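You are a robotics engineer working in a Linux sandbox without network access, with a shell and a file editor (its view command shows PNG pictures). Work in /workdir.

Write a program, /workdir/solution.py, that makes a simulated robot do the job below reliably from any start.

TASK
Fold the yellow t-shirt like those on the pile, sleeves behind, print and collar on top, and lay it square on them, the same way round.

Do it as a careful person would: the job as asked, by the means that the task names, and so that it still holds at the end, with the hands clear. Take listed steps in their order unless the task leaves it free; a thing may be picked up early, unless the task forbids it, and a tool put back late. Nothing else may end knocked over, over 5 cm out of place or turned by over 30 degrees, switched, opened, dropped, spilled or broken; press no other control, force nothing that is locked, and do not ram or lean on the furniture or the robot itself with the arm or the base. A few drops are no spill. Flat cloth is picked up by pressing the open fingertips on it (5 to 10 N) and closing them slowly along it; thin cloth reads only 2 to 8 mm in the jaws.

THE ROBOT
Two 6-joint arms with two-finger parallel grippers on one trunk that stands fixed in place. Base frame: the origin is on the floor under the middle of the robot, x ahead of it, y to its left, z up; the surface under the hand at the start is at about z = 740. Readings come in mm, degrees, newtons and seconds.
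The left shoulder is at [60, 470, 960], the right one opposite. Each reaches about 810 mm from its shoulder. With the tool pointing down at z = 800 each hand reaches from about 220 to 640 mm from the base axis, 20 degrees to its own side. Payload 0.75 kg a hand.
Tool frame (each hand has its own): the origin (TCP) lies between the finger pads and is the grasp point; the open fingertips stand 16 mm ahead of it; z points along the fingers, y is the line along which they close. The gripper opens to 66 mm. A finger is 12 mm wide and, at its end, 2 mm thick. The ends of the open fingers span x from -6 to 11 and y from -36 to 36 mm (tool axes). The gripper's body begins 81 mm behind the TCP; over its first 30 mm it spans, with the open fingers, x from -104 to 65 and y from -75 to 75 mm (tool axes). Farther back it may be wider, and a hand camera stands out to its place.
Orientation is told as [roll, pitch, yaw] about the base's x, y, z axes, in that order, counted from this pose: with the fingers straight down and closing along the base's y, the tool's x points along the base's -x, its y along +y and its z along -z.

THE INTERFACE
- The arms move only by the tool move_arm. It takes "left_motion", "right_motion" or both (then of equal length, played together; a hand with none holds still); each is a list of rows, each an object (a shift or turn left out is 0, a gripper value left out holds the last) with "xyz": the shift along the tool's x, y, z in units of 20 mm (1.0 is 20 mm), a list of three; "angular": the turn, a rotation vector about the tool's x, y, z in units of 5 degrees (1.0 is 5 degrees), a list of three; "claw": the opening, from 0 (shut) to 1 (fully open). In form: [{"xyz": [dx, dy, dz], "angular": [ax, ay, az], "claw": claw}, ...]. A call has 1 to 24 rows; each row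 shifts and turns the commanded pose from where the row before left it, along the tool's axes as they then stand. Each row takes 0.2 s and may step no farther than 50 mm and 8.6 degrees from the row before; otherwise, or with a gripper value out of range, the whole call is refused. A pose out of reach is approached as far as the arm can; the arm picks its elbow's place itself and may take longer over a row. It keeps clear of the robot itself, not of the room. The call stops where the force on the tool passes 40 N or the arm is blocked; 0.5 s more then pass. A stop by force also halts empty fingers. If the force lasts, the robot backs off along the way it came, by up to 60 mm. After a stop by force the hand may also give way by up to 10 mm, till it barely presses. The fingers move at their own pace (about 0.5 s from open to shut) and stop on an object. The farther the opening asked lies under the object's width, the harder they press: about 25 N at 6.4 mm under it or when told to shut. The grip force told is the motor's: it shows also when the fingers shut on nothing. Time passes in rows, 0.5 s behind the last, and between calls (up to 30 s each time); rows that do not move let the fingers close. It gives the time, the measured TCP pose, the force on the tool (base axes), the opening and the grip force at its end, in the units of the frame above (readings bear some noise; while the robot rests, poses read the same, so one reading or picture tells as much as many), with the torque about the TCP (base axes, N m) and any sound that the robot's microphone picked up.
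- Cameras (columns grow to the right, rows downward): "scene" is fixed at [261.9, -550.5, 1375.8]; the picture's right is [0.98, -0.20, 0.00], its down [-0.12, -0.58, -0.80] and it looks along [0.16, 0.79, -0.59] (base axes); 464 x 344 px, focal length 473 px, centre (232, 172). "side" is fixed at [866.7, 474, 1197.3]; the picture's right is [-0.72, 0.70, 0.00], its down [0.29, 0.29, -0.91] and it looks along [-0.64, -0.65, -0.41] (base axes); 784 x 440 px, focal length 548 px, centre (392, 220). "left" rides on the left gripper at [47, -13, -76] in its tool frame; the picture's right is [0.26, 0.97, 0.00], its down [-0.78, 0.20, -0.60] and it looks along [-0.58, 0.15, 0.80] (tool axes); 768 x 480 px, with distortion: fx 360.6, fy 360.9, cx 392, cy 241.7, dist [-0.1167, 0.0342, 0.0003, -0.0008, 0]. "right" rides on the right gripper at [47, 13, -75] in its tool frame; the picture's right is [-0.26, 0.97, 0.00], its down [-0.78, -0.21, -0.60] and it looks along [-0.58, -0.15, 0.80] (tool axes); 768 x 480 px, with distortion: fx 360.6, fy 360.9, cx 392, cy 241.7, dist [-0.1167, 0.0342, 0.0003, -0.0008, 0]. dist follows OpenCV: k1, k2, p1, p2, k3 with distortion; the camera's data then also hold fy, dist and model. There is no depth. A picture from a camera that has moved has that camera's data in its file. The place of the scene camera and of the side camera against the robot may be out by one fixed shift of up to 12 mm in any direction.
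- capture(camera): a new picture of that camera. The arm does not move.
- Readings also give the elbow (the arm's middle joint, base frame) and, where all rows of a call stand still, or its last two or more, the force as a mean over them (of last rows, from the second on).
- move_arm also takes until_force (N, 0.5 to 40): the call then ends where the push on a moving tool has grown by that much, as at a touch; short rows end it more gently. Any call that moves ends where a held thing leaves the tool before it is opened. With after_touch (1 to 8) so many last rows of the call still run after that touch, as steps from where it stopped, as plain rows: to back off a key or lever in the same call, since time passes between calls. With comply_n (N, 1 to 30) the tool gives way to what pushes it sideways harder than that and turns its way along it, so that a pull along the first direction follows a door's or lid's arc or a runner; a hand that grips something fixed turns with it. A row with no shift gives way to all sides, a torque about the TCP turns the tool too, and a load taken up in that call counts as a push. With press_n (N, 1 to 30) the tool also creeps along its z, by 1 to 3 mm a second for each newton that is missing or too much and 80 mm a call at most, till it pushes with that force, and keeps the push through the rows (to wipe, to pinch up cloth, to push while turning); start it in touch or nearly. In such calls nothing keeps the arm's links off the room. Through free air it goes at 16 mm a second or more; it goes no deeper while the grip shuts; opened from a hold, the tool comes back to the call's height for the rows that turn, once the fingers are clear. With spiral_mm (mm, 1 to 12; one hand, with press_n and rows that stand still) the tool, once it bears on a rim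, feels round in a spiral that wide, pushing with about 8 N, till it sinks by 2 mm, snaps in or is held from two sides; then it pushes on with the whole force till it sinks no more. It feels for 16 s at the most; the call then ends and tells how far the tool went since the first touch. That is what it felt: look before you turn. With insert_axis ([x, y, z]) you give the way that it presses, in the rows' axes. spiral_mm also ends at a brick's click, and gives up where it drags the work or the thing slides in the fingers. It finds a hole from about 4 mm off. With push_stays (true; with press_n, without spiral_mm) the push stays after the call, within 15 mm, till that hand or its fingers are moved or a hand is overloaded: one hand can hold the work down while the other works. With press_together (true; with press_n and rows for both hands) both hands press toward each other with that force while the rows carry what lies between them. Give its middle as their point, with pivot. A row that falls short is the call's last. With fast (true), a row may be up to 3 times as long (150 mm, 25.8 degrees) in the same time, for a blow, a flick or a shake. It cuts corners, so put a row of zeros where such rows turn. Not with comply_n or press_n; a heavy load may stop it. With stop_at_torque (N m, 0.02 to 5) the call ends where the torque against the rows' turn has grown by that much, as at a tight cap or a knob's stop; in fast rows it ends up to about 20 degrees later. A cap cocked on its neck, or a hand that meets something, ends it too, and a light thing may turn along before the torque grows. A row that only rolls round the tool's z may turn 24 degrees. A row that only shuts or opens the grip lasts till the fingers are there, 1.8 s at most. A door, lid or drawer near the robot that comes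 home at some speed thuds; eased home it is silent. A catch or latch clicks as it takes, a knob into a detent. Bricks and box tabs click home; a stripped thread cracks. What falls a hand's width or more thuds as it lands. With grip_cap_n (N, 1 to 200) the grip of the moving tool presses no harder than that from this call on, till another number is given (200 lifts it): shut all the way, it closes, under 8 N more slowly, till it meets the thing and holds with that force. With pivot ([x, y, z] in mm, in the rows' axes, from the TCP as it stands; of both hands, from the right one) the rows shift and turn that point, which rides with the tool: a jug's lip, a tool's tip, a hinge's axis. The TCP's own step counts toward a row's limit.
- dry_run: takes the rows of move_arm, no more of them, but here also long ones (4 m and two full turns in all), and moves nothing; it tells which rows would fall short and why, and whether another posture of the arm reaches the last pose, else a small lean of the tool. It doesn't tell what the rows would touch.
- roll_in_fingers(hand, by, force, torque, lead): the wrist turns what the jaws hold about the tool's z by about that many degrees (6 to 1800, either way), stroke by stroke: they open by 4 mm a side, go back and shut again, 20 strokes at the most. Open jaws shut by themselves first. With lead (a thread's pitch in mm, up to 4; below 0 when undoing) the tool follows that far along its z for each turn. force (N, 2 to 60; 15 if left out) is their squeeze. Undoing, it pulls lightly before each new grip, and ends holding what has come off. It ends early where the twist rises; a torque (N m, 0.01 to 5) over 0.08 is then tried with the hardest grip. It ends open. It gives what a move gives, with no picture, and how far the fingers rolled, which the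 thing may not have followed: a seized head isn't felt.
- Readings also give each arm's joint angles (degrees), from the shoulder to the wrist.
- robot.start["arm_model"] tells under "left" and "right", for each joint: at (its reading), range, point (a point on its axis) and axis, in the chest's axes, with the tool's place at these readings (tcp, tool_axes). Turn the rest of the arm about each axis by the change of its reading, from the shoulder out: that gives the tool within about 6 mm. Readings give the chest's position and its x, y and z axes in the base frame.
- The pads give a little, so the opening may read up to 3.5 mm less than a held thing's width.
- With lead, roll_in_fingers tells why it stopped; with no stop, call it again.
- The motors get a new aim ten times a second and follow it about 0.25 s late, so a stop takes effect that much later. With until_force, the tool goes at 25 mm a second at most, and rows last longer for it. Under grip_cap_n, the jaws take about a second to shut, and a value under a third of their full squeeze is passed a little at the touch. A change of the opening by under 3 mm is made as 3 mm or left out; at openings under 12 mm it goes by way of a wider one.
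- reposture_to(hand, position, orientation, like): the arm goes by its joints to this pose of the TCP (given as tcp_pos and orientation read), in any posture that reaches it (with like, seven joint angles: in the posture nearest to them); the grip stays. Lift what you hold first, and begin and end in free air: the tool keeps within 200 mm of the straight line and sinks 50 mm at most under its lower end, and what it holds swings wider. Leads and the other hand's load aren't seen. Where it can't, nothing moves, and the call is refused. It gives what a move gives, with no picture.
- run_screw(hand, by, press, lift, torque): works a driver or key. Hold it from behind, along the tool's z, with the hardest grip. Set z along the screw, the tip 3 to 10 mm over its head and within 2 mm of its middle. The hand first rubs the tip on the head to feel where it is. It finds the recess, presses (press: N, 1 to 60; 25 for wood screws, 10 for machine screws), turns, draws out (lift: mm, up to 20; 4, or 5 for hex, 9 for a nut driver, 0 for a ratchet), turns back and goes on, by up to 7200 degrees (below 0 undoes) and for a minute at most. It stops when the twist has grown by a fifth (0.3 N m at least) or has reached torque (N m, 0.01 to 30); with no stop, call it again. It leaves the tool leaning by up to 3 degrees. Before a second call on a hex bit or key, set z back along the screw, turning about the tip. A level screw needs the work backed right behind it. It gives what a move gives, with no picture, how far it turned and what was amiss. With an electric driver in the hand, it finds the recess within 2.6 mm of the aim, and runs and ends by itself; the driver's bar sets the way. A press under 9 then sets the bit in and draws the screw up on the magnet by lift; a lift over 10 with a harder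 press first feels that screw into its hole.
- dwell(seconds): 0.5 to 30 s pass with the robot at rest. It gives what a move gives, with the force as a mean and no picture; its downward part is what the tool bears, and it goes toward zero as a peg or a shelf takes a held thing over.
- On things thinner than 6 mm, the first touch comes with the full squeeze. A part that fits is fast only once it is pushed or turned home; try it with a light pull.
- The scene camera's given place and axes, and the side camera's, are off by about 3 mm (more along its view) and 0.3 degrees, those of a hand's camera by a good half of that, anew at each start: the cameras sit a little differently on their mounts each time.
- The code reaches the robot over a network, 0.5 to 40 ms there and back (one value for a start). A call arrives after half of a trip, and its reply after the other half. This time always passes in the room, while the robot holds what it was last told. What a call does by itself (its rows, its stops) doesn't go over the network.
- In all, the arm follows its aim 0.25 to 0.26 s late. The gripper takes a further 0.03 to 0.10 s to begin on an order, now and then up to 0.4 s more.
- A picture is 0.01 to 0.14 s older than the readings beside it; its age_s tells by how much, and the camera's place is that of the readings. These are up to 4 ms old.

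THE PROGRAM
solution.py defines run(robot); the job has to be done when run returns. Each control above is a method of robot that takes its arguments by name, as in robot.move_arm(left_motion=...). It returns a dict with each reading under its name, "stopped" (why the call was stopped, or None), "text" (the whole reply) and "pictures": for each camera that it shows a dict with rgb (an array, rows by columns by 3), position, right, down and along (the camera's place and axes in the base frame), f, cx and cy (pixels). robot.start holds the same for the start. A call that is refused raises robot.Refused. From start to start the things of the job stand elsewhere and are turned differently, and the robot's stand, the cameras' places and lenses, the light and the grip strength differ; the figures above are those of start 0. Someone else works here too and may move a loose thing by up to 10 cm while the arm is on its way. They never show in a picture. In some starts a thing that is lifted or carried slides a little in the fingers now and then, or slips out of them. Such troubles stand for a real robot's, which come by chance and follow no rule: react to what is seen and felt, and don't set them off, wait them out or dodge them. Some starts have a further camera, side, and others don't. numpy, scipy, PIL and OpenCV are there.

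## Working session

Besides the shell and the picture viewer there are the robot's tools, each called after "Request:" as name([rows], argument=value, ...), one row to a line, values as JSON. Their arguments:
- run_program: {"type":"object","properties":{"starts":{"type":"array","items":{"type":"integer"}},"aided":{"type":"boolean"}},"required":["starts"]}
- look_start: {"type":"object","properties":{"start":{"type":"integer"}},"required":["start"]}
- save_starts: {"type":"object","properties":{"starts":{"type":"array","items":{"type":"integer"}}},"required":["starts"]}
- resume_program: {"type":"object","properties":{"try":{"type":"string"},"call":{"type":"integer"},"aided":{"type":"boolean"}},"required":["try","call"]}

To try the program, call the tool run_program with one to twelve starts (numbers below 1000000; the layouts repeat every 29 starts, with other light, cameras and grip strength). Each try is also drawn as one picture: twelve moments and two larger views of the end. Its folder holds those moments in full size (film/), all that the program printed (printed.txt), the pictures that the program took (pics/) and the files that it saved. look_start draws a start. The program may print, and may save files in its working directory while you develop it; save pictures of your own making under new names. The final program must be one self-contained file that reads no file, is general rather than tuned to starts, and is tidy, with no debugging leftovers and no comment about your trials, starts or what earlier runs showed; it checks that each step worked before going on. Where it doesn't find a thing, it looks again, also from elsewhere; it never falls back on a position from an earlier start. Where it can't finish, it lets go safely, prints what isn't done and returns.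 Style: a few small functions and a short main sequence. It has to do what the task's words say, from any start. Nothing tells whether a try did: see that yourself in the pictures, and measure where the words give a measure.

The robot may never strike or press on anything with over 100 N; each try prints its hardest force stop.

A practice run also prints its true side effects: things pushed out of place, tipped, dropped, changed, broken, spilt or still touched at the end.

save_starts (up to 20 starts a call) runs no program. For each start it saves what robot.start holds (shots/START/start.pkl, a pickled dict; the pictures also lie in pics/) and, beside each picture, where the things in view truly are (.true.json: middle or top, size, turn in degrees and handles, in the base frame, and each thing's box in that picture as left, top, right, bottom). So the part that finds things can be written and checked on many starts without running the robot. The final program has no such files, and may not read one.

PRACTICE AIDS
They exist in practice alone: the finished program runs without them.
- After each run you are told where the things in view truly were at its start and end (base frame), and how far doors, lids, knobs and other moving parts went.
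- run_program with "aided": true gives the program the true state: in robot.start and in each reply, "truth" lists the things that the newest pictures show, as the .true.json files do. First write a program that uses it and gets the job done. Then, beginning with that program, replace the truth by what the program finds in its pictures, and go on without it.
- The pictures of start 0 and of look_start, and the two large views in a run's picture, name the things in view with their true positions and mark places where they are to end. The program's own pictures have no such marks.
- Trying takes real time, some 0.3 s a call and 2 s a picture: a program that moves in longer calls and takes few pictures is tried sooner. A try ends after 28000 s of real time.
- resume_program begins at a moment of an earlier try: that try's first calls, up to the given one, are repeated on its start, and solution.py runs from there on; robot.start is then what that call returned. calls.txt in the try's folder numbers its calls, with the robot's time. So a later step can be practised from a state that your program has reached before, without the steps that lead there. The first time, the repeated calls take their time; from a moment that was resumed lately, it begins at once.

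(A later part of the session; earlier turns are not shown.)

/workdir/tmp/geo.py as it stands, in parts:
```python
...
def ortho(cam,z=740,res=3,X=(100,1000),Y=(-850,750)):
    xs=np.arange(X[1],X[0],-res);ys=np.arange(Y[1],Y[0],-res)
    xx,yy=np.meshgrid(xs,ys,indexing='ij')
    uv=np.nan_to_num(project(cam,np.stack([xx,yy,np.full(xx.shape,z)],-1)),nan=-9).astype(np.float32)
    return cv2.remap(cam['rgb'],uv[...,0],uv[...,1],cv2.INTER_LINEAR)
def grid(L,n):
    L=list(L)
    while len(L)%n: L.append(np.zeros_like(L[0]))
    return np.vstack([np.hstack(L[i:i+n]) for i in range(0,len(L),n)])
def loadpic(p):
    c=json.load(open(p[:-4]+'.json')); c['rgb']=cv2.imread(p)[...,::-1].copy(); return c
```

View /workdir/tmp/a.png

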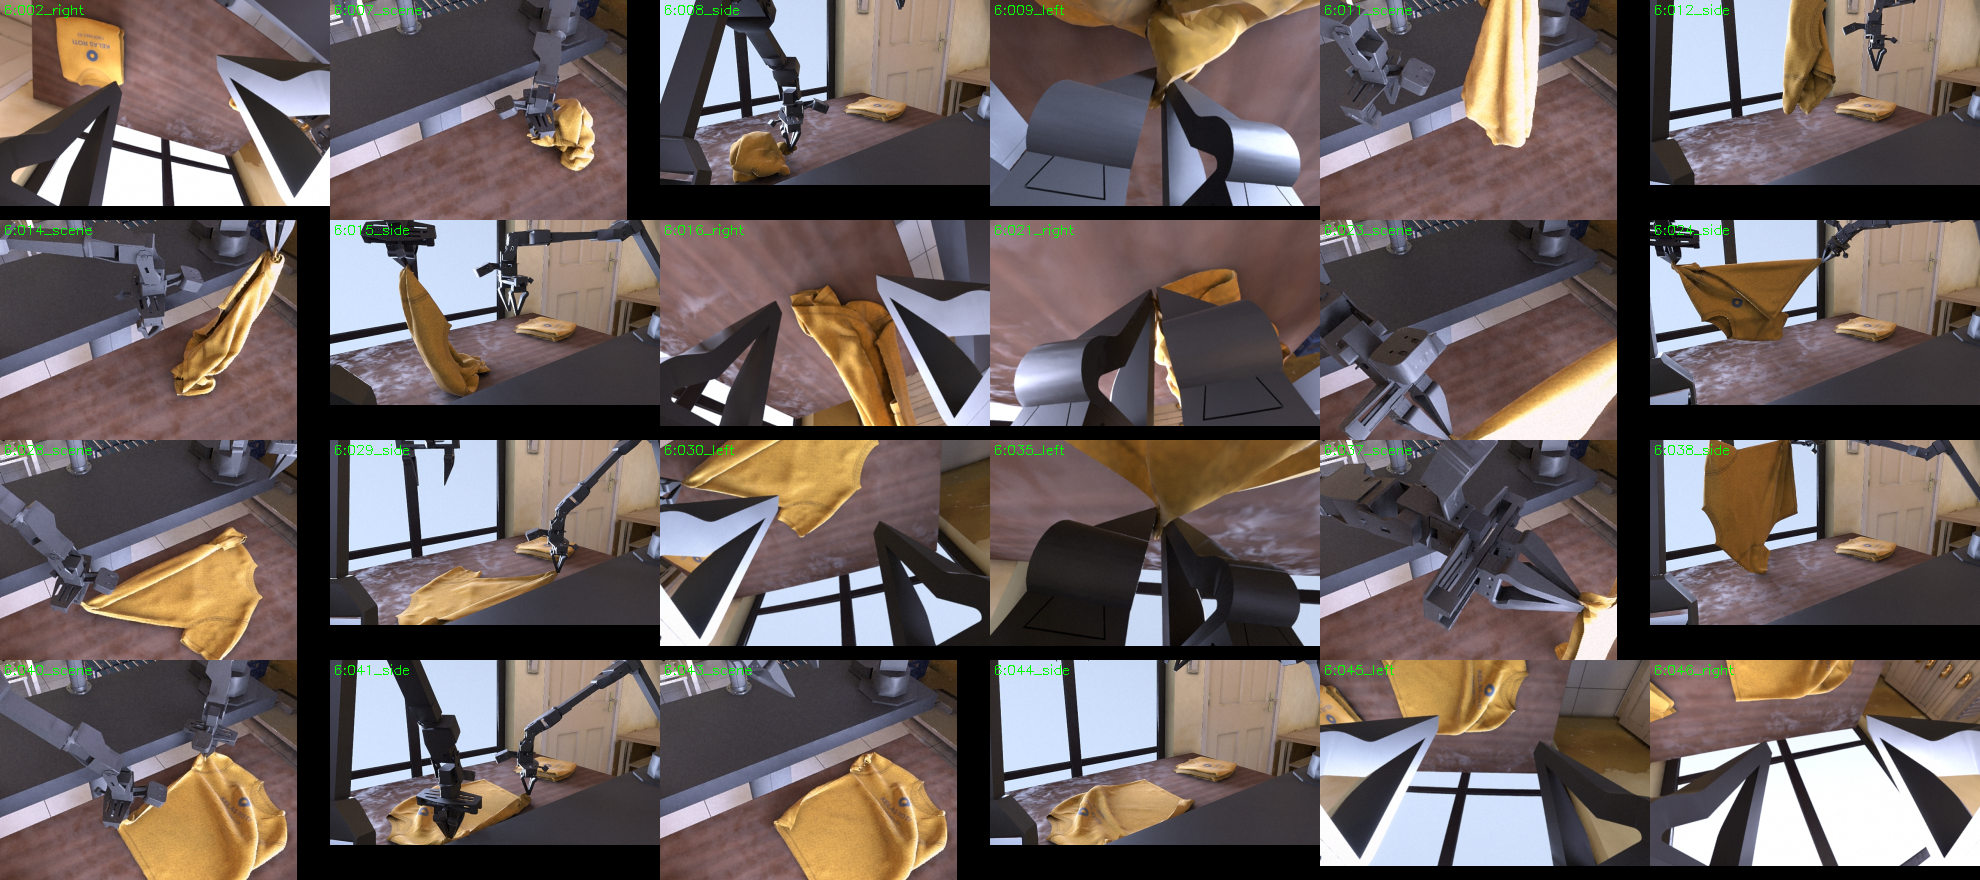

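```bash
cd /workdir; ls; ls dev tmp runs | head -100; cat dev/base.py; cat dev/e4.py
```

```text
dev
pics
runs
shots
solution.py
start0
tmp
dev:
base.py
e1.py
e2.py
e3.py
e4.py

runs:
002_start1
004_start1
005_start11
005_start18
005_start21
005_start24
005_start3
005_start9
006_start11
006_start18
006_start21
006_start9
007_start10
007_start11
007_start14
007_start18
007_start21
007_start24
007_start28
007_start3
007_start5
007_start6
007_start7
007_start9

tmp:
a.png
ba.py
geo.py
l
m.py
m2.py
m3.py
m4.py
o.png
p.py
sc.png
sd.png
sheet.py
import time
import cv2
import numpy as np
from scipy.spatial.transform import Rotation as Rot

DOWN = np.diag([-1.0, 1.0, -1.0])
HANDS = ("left", "right")
TABLE = 740.0
SH = {"left": np.array([60., 470, 960]), "right": np.array([60., -470, 960])}
LOG = open("log.txt", "w")
def log(*a):
    print(*a, file=LOG, flush=True)

def rpy(r, p, y):
    return Rot.from_euler("xyz", [r, p, y], degrees=True).as_matrix() @ DOWN

def to_rpy(R):
    return Rot.from_matrix(R @ DOWN).as_euler("xyz", degrees=True)

def lean(az, tilt, yaw=None):
    yaw = az if yaw is None else yaw
    ax = np.array([np.sin(np.radians(az)), -np.cos(np.radians(az)), 0])
    return Rot.from_rotvec(ax * np.radians(tilt)).as_matrix() @ rpy(0, 0, yaw)

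def bearing(v):
    return np.degrees(np.arctan2(v[1], v[0]))

def wrap(a, period=360):
    return (a + period / 2) % period - period / 2

def slack(h, p, R):
    d = np.asarray(p, float) - 200 * R[:, 2] - SH[h]
    r, D = np.hypot(d[0], d[1]), np.linalg.norm(d)
    if D > 603: return 595 - D
    phi = np.arctan2(r, d[2])
    up = phi - np.arccos(np.clip((306**2 + D * D - 300**2) / (612 * D), -1, 1))
    fo = phi + np.arccos(np.clip((300**2 + D * D - 306**2) / (600 * D), -1, 1))
    f = np.array([d[0] / r * np.sin(fo), d[1] / r * np.sin(fo), np.cos(fo)])
    j5 = np.degrees(np.arccos(np.clip(f @ R[:, 2], -1, 1)))
    return min(595 - D, 2 * (67.5 - (np.degrees(up) - 11.3)), 2 * (120 - j5), 2 * (j5 - 12))

def natural(h, p, yaw=None, tmin=0, tmax=110):
    az = bearing(np.asarray(p) - SH[h])
    best = None
    for t in range(tmin, tmax + 1, 2):
        R = lean(az, t, yaw)
        s = slack(h, p, R)
        if s >= 0: return R
        if best is None or s > best[0]: best = (s, R)
    log("UNREACHABLE", h, p, best[0])
    return best[1]

def level(h, p, yaw, tmax=46):
    """least tilt about the closing axis, with the yaw (mod 180) nearest to the wish"""
    az = bearing(np.asarray(p) - SH[h])
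    rel = wrap(yaw - az, 180)
    for cut in range(0, 91, 5):
        y = az + np.sign(rel) * max(abs(rel) - cut, 0)
        for t in range(0, tmax + 1, 2):
            R = lean(y, t)
            if slack(h, p, R) >= 0: return R
    log("UNREACHABLE level", h, p)
    return lean(az, tmax)

class Bot:
    def __init__(s, robot):
        s.r = robot
        s.last = robot.start
        s.cmd = {h: s.pose(h) for h in HANDS}
        s.truth = None
    def pose(s, h):
        return np.array(s.last[h + "_tcp_pos"], float), rpy(*s.last[h + "_orientation"])
    def rows(s, h, pts, n_each, claw=None):
        p, R = s.cmd[h]
        out = []
        for k, ((q, Q), n) in enumerate(zip(pts, n_each)):
            q = np.array(q, float)
            p0, rv = p.copy(), Rot.from_matrix(R.T @ Q).as_rotvec() / n
            for i in range(1, n + 1):
                pi = p0 + (q - p0) * i / n
                row = {"xyz": list(R.T @ (pi - p) / 20), "angular": list(np.degrees(rv) / 5)}
                c = claw[k] if isinstance(claw, list) else claw
                if c is not None: row["claw"] = c
                out.append(row)
                p, R = pi, R @ Rot.from_rotvec(rv).as_matrix()
        s.cmd[h] = (p, R)
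        return out
    def go(s, left=None, right=None, step=49, claw=None, turn=8.4, **kw):
        T = {h: ([t] if isinstance(t, tuple) else t) for h, t in zip(HANDS, (left, right)) if t is not None}
        k = max(len(t) for t in T.values())
        ns = [1] * k
        for h in T:
            p, R = s.cmd[h]
            T[h] = list(T[h]) + [(None, None)] * (k - len(T[h]))
            for i, (q, Q) in enumerate(T[h]):
                q = p if q is None else np.array(q, float); Q = R if Q is None else Q
                T[h][i] = (q, Q)
                a = np.degrees(Rot.from_matrix(R.T @ Q).magnitude())
                st = step[i] if isinstance(step, list) else step
                ns[i] = max(ns[i], int(np.ceil(np.linalg.norm(q - p) / st)), int(np.ceil(a / turn)))
                p, R = q, Q
        rows = {h: s.rows(h, T[h], ns, claw.get(h) if isinstance(claw, dict) else claw) for h in T}
        n = sum(ns)
        for i in range(0, n, 24):
            s.call("move_arm", **{h + "_motion": rows[h][i:i + 24] for h in T}, **kw)
            if s.last["stopped"] or "out of reach" in s.last["text"]:
                for h in T: s.cmd[h] = s.pose(h)
                break
        return s.last
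    def call(s, name, **kw):
        t = time.time()
        s.last = getattr(s.r, name)(**kw)
        L = s.last
        log(f"[{name} real {time.time()-t:.1f} t={L['t']}] stop={L['stopped']}", [l for l in L['text'].split('\n') if ':' not in l[:32] and 'joints allow' not in l])
        for h in HANDS:
            if h + "_motion" in kw or kw.get("hand") == h:
                log("   ", h, len(kw.get(h + "_motion", [])), "cmd", s.cmd[h][0].round(), to_rpy(s.cmd[h][1]).round(), "is", L[h + "_tcp_pos"], L[h + "_orientation"], "F", L[h + "_force"], "w", L[h + "_gripper_width"], L[h + "_gripper_force"])
        return L
    def snap(s, *cams):
        out = []
        for c in cams:
            r = s.r.capture(camera=c)
            out.append(r["pictures"][c])
            for t in r.get("truth") or []:
                if "own_corners" in t: s.truth = t
        if s.truth: log("[capture]", cams, {k: s.truth[k] for k in ("own_corners", "neck", "lies_open", "top_z")})
        return out
    def width(s, h):
        return s.last[h + "_gripper_width"]

def nat(h, p, **k):
    return (np.array(p, float), natural(h, p, **k))

def pinch(b, spots, var=0, opening=1.0):
    """spots: hand -> (xy, yaw)"""
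    depth = (9, 4, 9, 6, 0, 14)[var]
    P = {}
    for h, (xy, yaw) in spots.items():
        R = level(h, [xy[0], xy[1], 756], yaw)
        low = min((R @ [x, 0, 16])[2] for x in (-6, 11))
        p = np.array([xy[0], xy[1], TABLE]) - R[:, 2] * 16; p[2] = TABLE - low
        P[h] = (p, R)
    b.go(**{h: [(p + [0, 0, 50], R), (p - [0, 0, depth], R)] for h, (p, R) in P.items()}, claw=opening, step=[49, 25])
    M = lambda rows: {h + "_motion": rows for h in P}
    if var in (0, 1, 5):
        b.call("move_arm", **M([{"claw": 0}]))
    elif var == 2:
        b.go(**{h: [(p - [0, 0, depth - 1.2 * i], R) for i in range(1, 7)] for h, (p, R) in P.items()}, claw=[.8, .6, .4, .2, 0, 0])
    elif var == 3:
        b.call("move_arm", **M([{"claw": 0}]), grip_cap_n=25)
    elif var == 4:
        b.call("move_arm", **M([{}, {"claw": 0}]), press_n=5)
        for h in P: b.cmd[h] = b.pose(h)
    b.go(**{h: (p + [0, 0, 40], R) for h, (p, R) in P.items()}, step=25)
def unit(v):
    return v / np.linalg.norm(v)

def lay(b, L, R_, drop, ends):
    """L, R_: (x, y) where the left and right hand end; the cloth hangs drop below them"""
    z = TABLE + drop + 50
    def at(dx, z, t):
        return nat('left', [L[0] + dx, L[1], z], tmin=t), nat('right', [R_[0] + dx, R_[1], z], tmin=t)
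    up = [nat(h, b.cmd[h][0] * [1, 1, 0] + [0, 0, max(900, b.cmd[h][0][2])]) for h in HANDS]
    a = at(min(drop, 330), z, 50)
    b.go(left=[up[0], a[0]], right=[up[1], a[1]])
    b.snap('scene', 'side')
    P = [at(min(drop, 330), z - 60, 45), at(110, 900, 20), at(0, ends, 0)]
    b.go(left=[p[0] for p in P], right=[p[1] for p in P])

def run(robot):
    b = Bot(robot)
    th = [t for t in robot.start['truth'] if 'own_corners' in t][0]
    c = np.array(th['centre'])
    var = {478: 0, 463: 1, 440: 2, 461: 3, 432: 4, 466: 5, 391: 0, 389: 1, 444: 2, 409: 3, 359: 4, 499: 5}[int(c[0])]
    log('variant', var)
    see = lambda: b.snap('scene', 'side')
    own = lambda: np.array(b.truth['own_corners'])
    b.go(right=nat('right', [330, -250, 1200]))
    piles = [t for t in b.r.capture(camera='right')['truth'] if 'size' in t]
    yA = max(-200, piles[0]['centre'][1] + 200) if piles else -200
    s = np.array(th['own_corners'][2]); d = unit((c - s)[:2])
    pinch(b, {'left': (s[:2] + 15 * d, bearing(d))}, var)
    see(); b.snap('left')
    b.go(left=[nat('left', [400, 100, 1000]), nat('left', [400, 30, 1370], tmin=70)], right=[nat('right', [330, -200, 1000])])
    see()
    o = own(); A = int(o[:, 2].argmin()); drop = o[A, 2] - TABLE
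    b.go(left=[nat('left', [400, 70, 1370 - drop - 60], tmin=60), nat('left', [400, 260, 1370 - drop - 170], tmin=40)], right=[nat('right', [340, -20, 950], yaw=70)])
    see(); b.snap('right')
    o = own(); log('take', A)
    pinch(b, {'right': (o[A, :2] + [0, 15], 90)}, var)
    b.snap('right')
    lay(b, (300, yA + 555), (300, yA), 300, 785)
    b.go(left=[(None, None), (b.cmd['left'][0] + [0, 0, 80], None), nat('left', [400, 200, 1100], yaw=-30)], claw=1)
    see(); b.snap('left')
    o = own(); d = unit((np.array(b.truth['centre']) - o[3])[:2])
    pinch(b, {'left': (o[3, :2] + 15 * d, bearing(d))}, var)
    b.snap('left')
    y = max(-100, yA)
    lay(b, (260, y + 335), (340, y), 440, 785)
    see()
    b.go(left=[(None, None), (b.cmd['left'][0] + [0, 0, 80], None), nat('left', [380, 250, 1200], yaw=-10, tmin=4)], right=[(None, None), (b.cmd['right'][0] + [0, 0, 80], None), nat('right', [380, -50, 1200], yaw=20)], claw=1)
    see(); b.snap('left', 'right')
    print(b.last['t'], var)
```

```bash
cd /workdir; cat tmp/geo.py; cat tmp/ba.py; cat tmp/sheet.py; cat tmp/m4.py
```

```text
import numpy as np,cv2,json
def project(cam,P):
    d=np.asarray(P,float)-np.asarray(cam['position'])
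    z=d@np.asarray(cam['along']); zz=np.where(z>1,z,np.nan)
    x=d@np.asarray(cam['right'])/zz; y=d@np.asarray(cam['down'])/zz
    if 'dist' in cam:
        k1,k2,p1,p2,k3=cam['dist']; r=x*x+y*y; g=1+k1*r+k2*r*r
        g=np.where(r<2.5,g,np.nan)
        x,y=x*g+2*p1*x*y+p2*(r+2*x*x),y*g+p1*(r+2*y*y)+2*p2*x*y
    return np.stack([cam['f']*x+cam['cx'],cam.get('fy',cam['f'])*y+cam['cy']],-1)
def ortho(cam,z=740,res=3,X=(100,1000),Y=(-850,750)):
    xs=np.arange(X[1],X[0],-res);ys=np.arange(Y[1],Y[0],-res)
    xx,yy=np.meshgrid(xs,ys,indexing='ij')
    uv=np.nan_to_num(project(cam,np.stack([xx,yy,np.full(xx.shape,z)],-1)),nan=-9).astype(np.float32)
    return cv2.remap(cam['rgb'],uv[...,0],uv[...,1],cv2.INTER_LINEAR)
def grid(L,n):
    L=list(L)
    while len(L)%n: L.append(np.zeros_like(L[0]))
    return np.vstack([np.hstack(L[i:i+n]) for i in range(0,len(L),n)])
def loadpic(p):
    c=json.load(open(p[:-4]+'.json')); c['rgb']=cv2.imread(p)[...,::-1].copy(); return c
import sys,glob,time; sys.path.insert(0,'/workdir/tmp')
from geo import *
from scipy.spatial.transform import Rotation as Rot
from scipy.optimize import least_squares
RES=2.5; X1,Y1=960,620; NX,NY=340,540
xx,yy=np.meshgrid(X1-RES*np.arange(NX),Y1-RES*np.arange(NY),indexing='ij')
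G=np.stack([xx,yy,np.full(xx.shape,740.)],-1)
def fmask(name):
    m=np.ones((480,768),np.uint8)
    if name in('left','right'):
        for P in ([(0,135),(290,115),(292,175),(130,480),(0,480)],[(487,200),(513,175),(768,300),(768,480),(535,480)]):
            P=np.array(P)
            if name=='right': P[:,0]=784-P[:,0]; P[P[:,0]<20,0]=0
            cv2.fillPoly(m,[P],0)
    return m
def tmask(cam):
    f=cv2.GaussianBlur(cam['rgb'],(0,0),1).astype(np.float32)+2
    rg=np.log(f[...,0]/f[...,1]); gb=np.log(f[...,1]/f[...,2])
    m=(rg>0.1)&(gb<0.33)&(gb<rg*0.9)&(f.sum(-1)>70)
    if 'dist' in cam: m&=fmask(cam['name'])>0
    return m
def tex(cam):
    uv=np.nan_to_num(project(cam,G),nan=-9).astype(np.float32)
    f=np.log(cv2.GaussianBlur(cam['rgb'],(0,0),.7).astype(np.float32)+3)
    m=cv2.remap(cam['m'].astype(np.float32),uv[...,0],uv[...,1],cv2.INTER_LINEAR)>.99
    d=G-cam['position']; m&=(-d[...,2]>0.3*np.linalg.norm(d,axis=-1))
    m=cv2.erode(m.astype(np.uint8),np.ones((5,5))).astype(np.float32)
    f=cv2.remap(f,uv[...,0],uv[...,1],cv2.INTER_LINEAR)
    out=[]
    for g in (f[...,0]-f[...,2],f.mean(-1)):
        B=lambda s:cv2.GaussianBlur(g*m,(0,0),s)/(cv2.GaussianBlur(m,(0,0),s)+1e-4)
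        h=(B(1.3)-B(6))*m
        h=h/(np.sqrt(cv2.GaussianBlur(h*h,(0,0),12)/(cv2.GaussianBlur(m,(0,0),12)+1e-4))+1e-3)
        out.append(h)
    return np.dstack(out).astype(np.float32),m
def ray(cam,uv):
    uv=np.asarray(uv,float).reshape(-1,1,2)
    K=np.array([[cam['f'],0,cam['cx']],[0,cam.get('fy',cam['f']),cam['cy']],[0,0,1]])
    n=cv2.undistortPointsIter(uv,K,np.array(cam.get('dist',[0]*5),float),None,None,(3,30,1e-6)).reshape(-1,2)
    return np.c_[n,np.ones(len(n))]
def axes(c): return np.array([c['right'],c['down'],c['along']],float)
def moved(c,x):
    A=axes(c)@Rot.from_rotvec(np.radians(x[:3])).as_matrix().T
    return dict(c,right=A[0],down=A[1],along=A[2],position=np.array(c['position'])+x[3:])
def hit(c,r):
    d=r@axes(c); return (c['position']+d*((740-c['position'][2])/d[:,2:]))[:,:2]
def match(a,b,S,H=18,th=.45):
    out=[]
    for i in range(H,NX-H,14):
        for j in range(H,NY-H,14):
            if a[1][i-H:i+H+1,j-H:j+H+1].mean()<.85 or b[1][i-H:i+H+1,j-H:j+H+1].mean()<.6: continue
            i0,j0=max(i-H-S,0),max(j-H-S,0)
            r=cv2.matchTemplate(b[0][i0:i+H+S+1,j0:j+H+S+1],a[0][i-H:i+H+1,j-H:j+H+1],cv2.TM_CCORR)/(2*(2*H+1)**2)
            u,v=np.unravel_index(r.argmax(),r.shape)
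            if r[u,v]<th or u in(0,r.shape[0]-1) or v in(0,r.shape[1]-1): continue
            du=.5*(r[u-1,v]-r[u+1,v])/(r[u-1,v]-2*r[u,v]+r[u+1,v]); dv=.5*(r[u,v-1]-r[u,v+1])/(r[u,v-1]-2*r[u,v]+r[u,v+1])
            out.append([X1-RES*i,Y1-RES*j,X1-RES*(i0+u+du+H),Y1-RES*(j0+v+dv+H)])
    return np.array(out).reshape(-1,4)
def bundle(C,verbose=True):
    n=len(C); x=np.zeros((n,6))
    sig=np.array([[4,4,4,8,8,8] if 'dist' in c else [.3,.3,.3,7,7,7] for c in C])
    for S,sc in ((36,10),(12,3),(5,2)):
        D=[moved(c,k) for c,k in zip(C,x)]; T=[tex(d) for d in D]; M=[]
        for i in range(n):
            for j in range(i):
                m=match(T[i],T[j],S)
                if len(m)>=4:
                    z=np.full((len(m),1),740.)
                    M.append((i,j,ray(D[i],project(D[i],np.c_[m[:,:2],z])),ray(D[j],project(D[j],np.c_[m[:,2:],z]))))
        def res(v,raw=False):
            v=v.reshape(n,6); D=[moved(c,k) for c,k in zip(C,v)]
            e=np.concatenate([hit(D[i],a)-hit(D[j],b) for i,j,a,b in M])
            if raw: return e
            q=(e**2).sum(1,keepdims=True)/sc**2+1e-9
            return np.r_[(e/sc*np.sqrt(np.log1p(q)/q)).ravel()*.5,(v/sig).ravel()]
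        x=least_squares(res,x.ravel(),max_nfev=25).x.reshape(n,6)
        e=np.linalg.norm(res(x,True),axis=1)
        if verbose: print(S,len(e),np.median(e).round(2),(e<4).mean().round(2))
    cnt=np.zeros(n,int);k=0
    for i,j,a,b in M:
        g=(e[k:k+len(a)]<4).sum();k+=len(a);cnt[i]+=g;cnt[j]+=g
    return x,cnt
if __name__=='__main__':
  for d in sys.argv[1:]:
    F=sorted(glob.glob(d+'/pics/*.png'))[:12]+sorted(glob.glob(d+'/pics/*scene.png'))[-1:]
    C=[]
    for f in F:
        c=loadpic(f); c['name']=f[:-4].split('_')[-1]; c['position']=np.array(c['position']); c['m']=tmask(c); C.append(c)
    t=time.time();x,cnt=bundle(C);print(d,time.time()-t)
    np.set_printoptions(suppress=True,linewidth=200)
    for f,c,k,q in sorted(zip(F,C,x,cnt),key=lambda a:a[1]['name']):
        s=''
        if 'dist' in c:
            sg=1 if c['name']=='left' else -1
            Rt=axes(c).T@np.array([[.26*sg,.97,0],[-.78,.2*sg,-.6],[-.58,.15*sg,.8]])
            off=Rt@np.array([-47,13*sg,76]); s=f"tool rot {(Rt.T@k[:3]).round(1)} tcp {(k[3:]+np.cross(np.radians(k[:3]),off)).round(0)}"
        print(f[-13:],q,k[:3].round(1),k[3:].round(0),s)
import sys,glob; sys.path.insert(0,'/workdir/tmp')
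from geo import *
# usage: sheet.py ncols w pattern...
n,w=int(sys.argv[1]),int(sys.argv[2]); L=[]
for p in sys.argv[3:]:
    for f in sorted(glob.glob(p)):
        im=cv2.imread(f); h=w*2//3; s=min(w/im.shape[1],h/im.shape[0]); im=cv2.resize(im,None,fx=s,fy=s,interpolation=cv2.INTER_AREA)
        o=np.zeros((h,w,3),np.uint8); o[:im.shape[0],:im.shape[1]]=im[:h,:w]
        cv2.putText(o,f.split('/')[-3].split('start')[-1]+':'+f.split('/')[-1][:-4],(3,14),0,.45,(0,255,0),1); L.append(o)
cv2.imwrite('/workdir/tmp/a.png',grid(L,n))
import sys,glob; sys.path.insert(0,'/workdir/tmp')
from geo import *
L=[]
for s in (21,9,11):
    for f in sorted(glob.glob(f'runs/006_start{s}/pics/*scene.png'))[-1:]+sorted(glob.glob(f'runs/006_start{s}/pics/*left.png'))[-1:]:
        im=ortho(loadpic(f),z=743,res=1,X=(230,700),Y=(-560,420)).copy()
        for x in range(300,700,100): cv2.line(im,(0,700-x),(980,700-x),(0,160,0))
        for y in range(-500,420,100): cv2.line(im,(420-y,0),(420-y,470),(0,160,0) if y else (255,0,0))
        L.append(im)
cv2.imwrite('tmp/a.png',grid(L,2)[...,::-1])
```

```bash
cd /workdir; ls runs/007_start6/pics; cat runs/007_start6/calls.txt; python tmp/sheet.py 4 480 'runs/007_start6/pics/*scene.png' 'runs/007_start6/pics/*side.png'
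```

```text
000_left.json
000_left.png
000_right.json
000_right.png
000_scene.json
000_scene.png
000_side.json
000_side.png
002_right.json
002_right.png
007_scene.json
007_scene.png
008_side.json
008_side.png
009_left.json
009_left.png
011_scene.json
011_scene.png
012_side.json
012_side.png
014_scene.json
014_scene.png
015_side.json
015_side.png
016_right.json
016_right.png
021_right.json
021_right.png
023_scene.json
023_scene.png
024_side.json
024_side.png
028_scene.json
028_scene.png
029_side.json
029_side.png
030_left.json
030_left.png
035_left.json
035_left.png
037_scene.json
037_scene.png
038_side.json
038_side.png
040_scene.json
040_scene.png
041_side.json
041_side.png
043_scene.json
043_scene.png
044_side.json
044_side.png
045_left.json
045_left.png
046_right.json
046_right.png
1 1.6 s move_arm
2 1.6 s capture
3 5.3 s move_arm
4 7.5 s move_arm
5 8.4 s move_arm
6 8.4 s capture
7 8.5 s capture
8 8.5 s capture
9 12.4 s move_arm
10 12.4 s capture
11 12.4 s capture
12 14.8 s move_arm
13 14.8 s capture
14 14.9 s capture
15 14.9 s capture
16 16.9 s move_arm
17 19.0 s move_arm
18 19.9 s move_arm
19 20.0 s capture
20 23.1 s move_arm
21 23.1 s capture
22 23.2 s capture
23 25.9 s move_arm
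24 28.9 s move_arm
25 28.9 s capture
26 28.9 s capture
27 29.0 s capture
28 31.7 s move_arm
29 34.0 s move_arm
30 35.0 s move_arm
31 35.0 s capture
32 38.6 s move_arm
33 38.6 s capture
34 38.6 s capture
35 42.0 s move_arm
36 42.0 s capture
37 42.1 s capture
38 45.7 s move_arm
39 45.7 s capture
40 45.8 s capture
41 45.8 s capture
42 45.9 s capture
```

View /workdir/tmp/a.png

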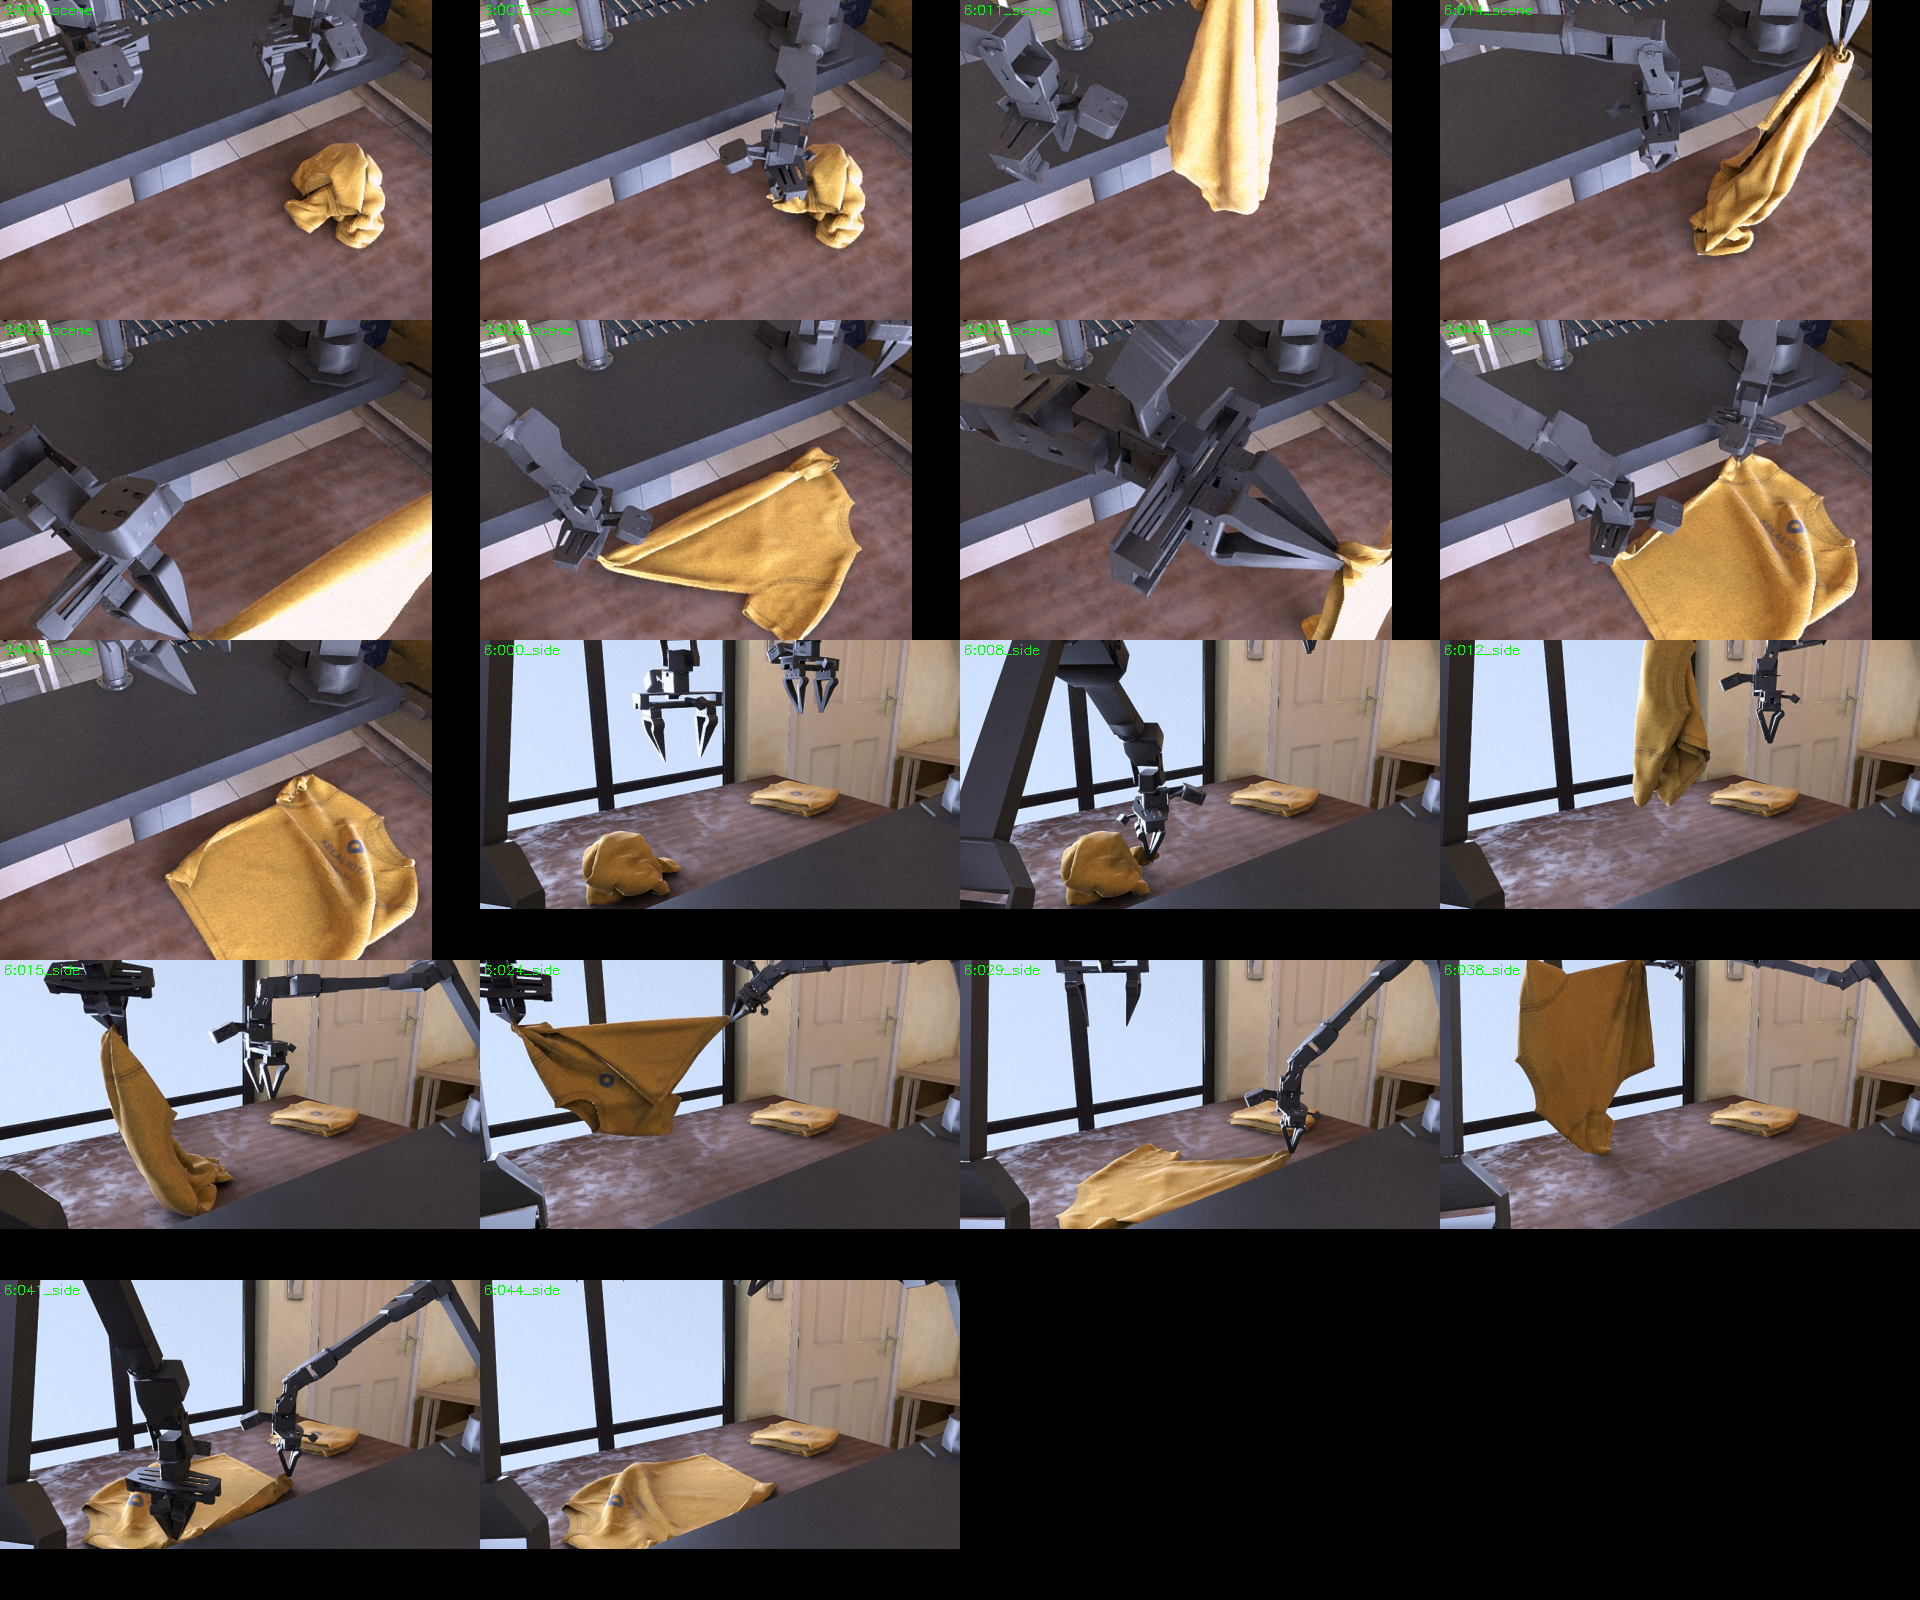

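```bash
cd /workdir; cat > tmp/m5.py <<'E'
import sys,glob; sys.path.insert(0,'/workdir/tmp')
from geo import *
L=[]
for s in (18,11):
    F=sorted(glob.glob(f'runs/007_start{s}/pics/*scene.png'))
    for f in (F[-4],F[-1]):
        im=ortho(loadpic(f),z=744,res=1,X=(200,800),Y=(-350,500)).copy()
        for x in range(300,800,100): cv2.line(im,(0,800-x),(980,800-x),(0,160,0))
        for y in range(-300,500,100): cv2.line(im,(500-y,0),(500-y,600),(0,160,0) if y else (255,0,0))
        L.append(im)
cv2.imwrite('tmp/a.png',grid(L,2)[...,::-1])
E
python tmp/m5.py; grep capture runs/007_start18/log.txt | cut -c1-250; python - <<'E'
import pickle,json,glob,numpy as np
for s in range(29):
    T={}
    for f in glob.glob(f'/workdir/shots/{s}/pics/*.true.json'):
        d=json.load(open(f))
        for t in (d if isinstance(d,list) else d.get('things',[])):
            T[t.get('name')]=t
    if s==0: print(T)
    P=[t for t in T.values() if 'size' in t and 'own_corners' not in t]
    print(s,[(t['name'][:14],t['centre'],t.get('yaw')) for t in P][-1:])
d=pickle.load(open('/workdir/shots/0/start.pkl','rb'))
print([ (j['range']) for j in d['arm_model']['left']['joints']] if 'joints' in d['arm_model']['left'] else d['arm_model']['left'])
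E
```

```text
[capture] ('scene', 'side') {'own_corners': [[461.0, 243.0, 741.0], [489.0, 202.0, 742.0], [429.0, 103.0, 764.0], [447.0, 170.0, 741.0]], 'neck': [460.0, 173.0, 803.0], 'lies_open': 0.15, 'top_z': 845.0}
[capture] ('left',) {'own_corners': [[461.0, 243.0, 741.0], [489.0, 202.0, 742.0], [429.0, 103.0, 764.0], [447.0, 170.0, 741.0]], 'neck': [460.0, 174.0, 803.0], 'lies_open': 0.15, 'top_z': 845.0}
[capture] ('scene', 'side') {'own_corners': [[405.0, -2.0, 865.0], [420.0, 60.0, 1040.0], [412.0, 12.0, 1381.0], [416.0, 71.0, 881.0]], 'neck': [341.0, 45.0, 1146.0], 'lies_open': 0.08, 'top_z': 1390.0}
[capture] ('scene', 'side') {'own_corners': [[415.0, -2.0, 743.0], [398.0, 175.0, 755.0], [417.0, 241.0, 1068.0], [395.0, 80.0, 741.0]], 'neck': [317.0, 262.0, 854.0], 'lies_open': 0.19, 'top_z': 1083.0}
[capture] ('right',) {'own_corners': [[415.0, -2.0, 743.0], [398.0, 175.0, 755.0], [417.0, 241.0, 1068.0], [395.0, 80.0, 741.0]], 'neck': [316.0, 259.0, 855.0], 'lies_open': 0.19, 'top_z': 1083.0}
[capture] ('right',) {'own_corners': [[413.0, -8.0, 772.0], [397.0, 176.0, 755.0], [416.0, 242.0, 1067.0], [395.0, 79.0, 741.0]], 'neck': [313.0, 256.0, 855.0], 'lies_open': 0.19, 'top_z': 1083.0}
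[capture] ('scene', 'side') {'own_corners': [[589.0, -177.0, 1059.0], [589.0, 28.0, 941.0], [618.0, 320.0, 1093.0], [649.0, -39.0, 800.0]], 'neck': [627.0, 220.0, 894.0], 'lies_open': 0.18, 'top_z': 1106.0}
[capture] ('scene', 'side') {'own_corners': [[294.0, -205.0, 781.0], [351.0, 0.0, 742.0], [329.0, 308.0, 748.0], [558.0, -29.0, 751.0]], 'neck': [428.0, 212.0, 742.0], 'lies_open': 0.53, 'top_z': 810.0}
[capture] ('left',) {'own_corners': [[294.0, -205.0, 781.0], [351.0, 0.0, 742.0], [329.0, 308.0, 748.0], [558.0, -29.0, 751.0]], 'neck': [428.0, 212.0, 742.0], 'lies_open': 0.53, 'top_z': 810.0}
[capture] ('left',) {'own_corners': [[293.0, -205.0, 781.0], [352.0, -1.0, 742.0], [329.0, 308.0, 748.0], [552.0, -27.0, 776.0]], 'neck': [430.0, 209.0, 742.0], 'lies_open': 0.51, 'top_z': 809.0}
[capture] ('scene', 'side') {'own_corners': [[671.0, -89.0, 1210.0], [699.0, -124.0, 1006.0], [647.0, 29.0, 766.0], [611.0, 221.0, 1211.0]], 'neck': [574.0, 200.0, 961.0], 'lies_open': 0.14, 'top_z': 1249.0}
[capture] ('scene', 'side') {'own_corners': [[333.0, -103.0, 781.0], [486.0, -124.0, 742.0], [596.0, 43.0, 741.0], [274.0, 221.0, 771.0]], 'neck': [461.0, 250.0, 743.0], 'lies_open': 0.62, 'top_z': 807.0}
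[capture] ('scene', 'side') {'own_corners': [[349.0, -72.0, 755.0], [485.0, -122.0, 742.0], [595.0, 43.0, 741.0], [263.0, 232.0, 770.0]], 'neck': [464.0, 253.0, 742.0], 'lies_open': 0.66, 'top_z': 789.0}
[capture] ('left', 'right') {'own_corners': [[349.0, -72.0, 755.0], [485.0, -122.0, 742.0], [595.0, 43.0, 741.0], [263.0, 232.0, 770.0]], 'neck': [464.0, 253.0, 742.0], 'lies_open': 0.66, 'top_z': 789.0}
{'yellow t-shirt': {'name': 'yellow t-shirt', 'centre': [474.0, 209.0, 777.0], 'corners': [[386.0, 177.0, 775.0], [493.0, 101.0, 749.0], [586.0, 217.0, 755.0], [417.0, 285.0, 795.0]], 'top_z': 847.0, 'own_corners': [[443.0, 243.0, 741.0], [484.0, 215.0, 742.0], [469.0, 103.0, 741.0], [457.0, 170.0, 741.0]], 'lies_open': 0.16, 'neck': [473.0, 175.0, 801.0], 'box': [356, 154, 566, 340]}}
0 []
1 [('folded yellow ', [497.0, -253.0, 750.0], -61.0)]
2 []
3 [('folded yellow ', [434.0, -420.0, 750.0], -71.0)]
4 [('folded yellow ', [446.0, -355.0, 750.0], -100.0)]
5 [('folded yellow ', [471.0, -310.0, 750.0], -82.0)]
6 [('folded yellow ', [537.0, -403.0, 771.0], -74.0)]
7 [('folded yellow ', [440.0, -419.0, 750.0], -105.0)]
8 [('folded yellow ', [420.0, -280.0, 750.0], -90.0)]
9 [('folded yellow ', [523.0, -430.0, 750.0], -113.0)]
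10 [('folded yellow ', [415.0, -295.0, 750.0], -101.0)]
11 [('folded yellow ', [483.0, -421.0, 750.0], -107.0)]
12 [('folded yellow ', [411.0, -363.0, 750.0], -102.0)]
13 [('folded yellow ', [419.0, -279.0, 750.0], -112.0)]
14 [('folded yellow ', [406.0, -357.0, 750.0], -97.0)]
15 [('folded yellow ', [528.0, -353.0, 750.0], -91.0)]
16 [('folded yellow ', [417.0, -274.0, 750.0], -75.0)]
17 []
18 [('folded yellow ', [473.0, -446.0, 750.0], -120.0)]
19 [('folded yellow ', [594.0, -307.0, 750.0], -81.0)]
20 [('folded yellow ', [396.0, -267.0, 750.0], -81.0)]
21 [('folded yellow ', [451.0, -385.0, 750.0], -105.0)]
22 [('folded yellow ', [422.0, -474.0, 750.0], -62.0)]
23 []
24 [('folded yellow ', [442.0, -314.0, 750.0], -77.0)]
25 [('folded yellow ', [399.0, -221.0, 750.0], -100.0)]
26 [('folded yellow ', [418.0, -435.0, 750.0], -72.0)]
27 [('folded yellow ', [448.0, -480.0, 750.0], -73.0)]
28 [('folded yellow ', [556.0, -388.0, 750.0], -68.0)]
{'at': [53.1, 22.71, 0.0, 74.06, 0.0, 84.66, 52.82], 'range': [[-175.0, 175.0], [-104.0, 70.0], [0.0, 0.0], [2.0, 178.0], [-175.0, 175.0], [-105.0, 126.0], [-175.0, 175.0]], 'point': [[60.0, 470.0, -48.0], [60.0, 470.0, 0.0], [60.0, 470.0, 0.0], [162.5, 333.5, 253.8], [281.8, 174.6, 230.2], [341.4, 95.2, 218.4], [339.8, 97.3, 113.7]], 'axis': [[0.0, 0.0, -1.0], [0.7997, 0.6004, 0.0], [0.0, 0.0, 0.0], [0.7997, 0.6004, 0.0], [-0.5962, 0.7941, 0.1179], [0.7997, 0.6004, -0.0001], [0.015, -0.0199, 0.9997]], 'slides': [False, False, False, False, False, False, False], 'tcp': [338.5, 99.2, 18.7], 'tool_axes': [[-0.9999, 0.0039, 0.0143], [0.0042, 0.9998, 0.0198], [-0.0142, 0.0199, -0.9997]]}
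```

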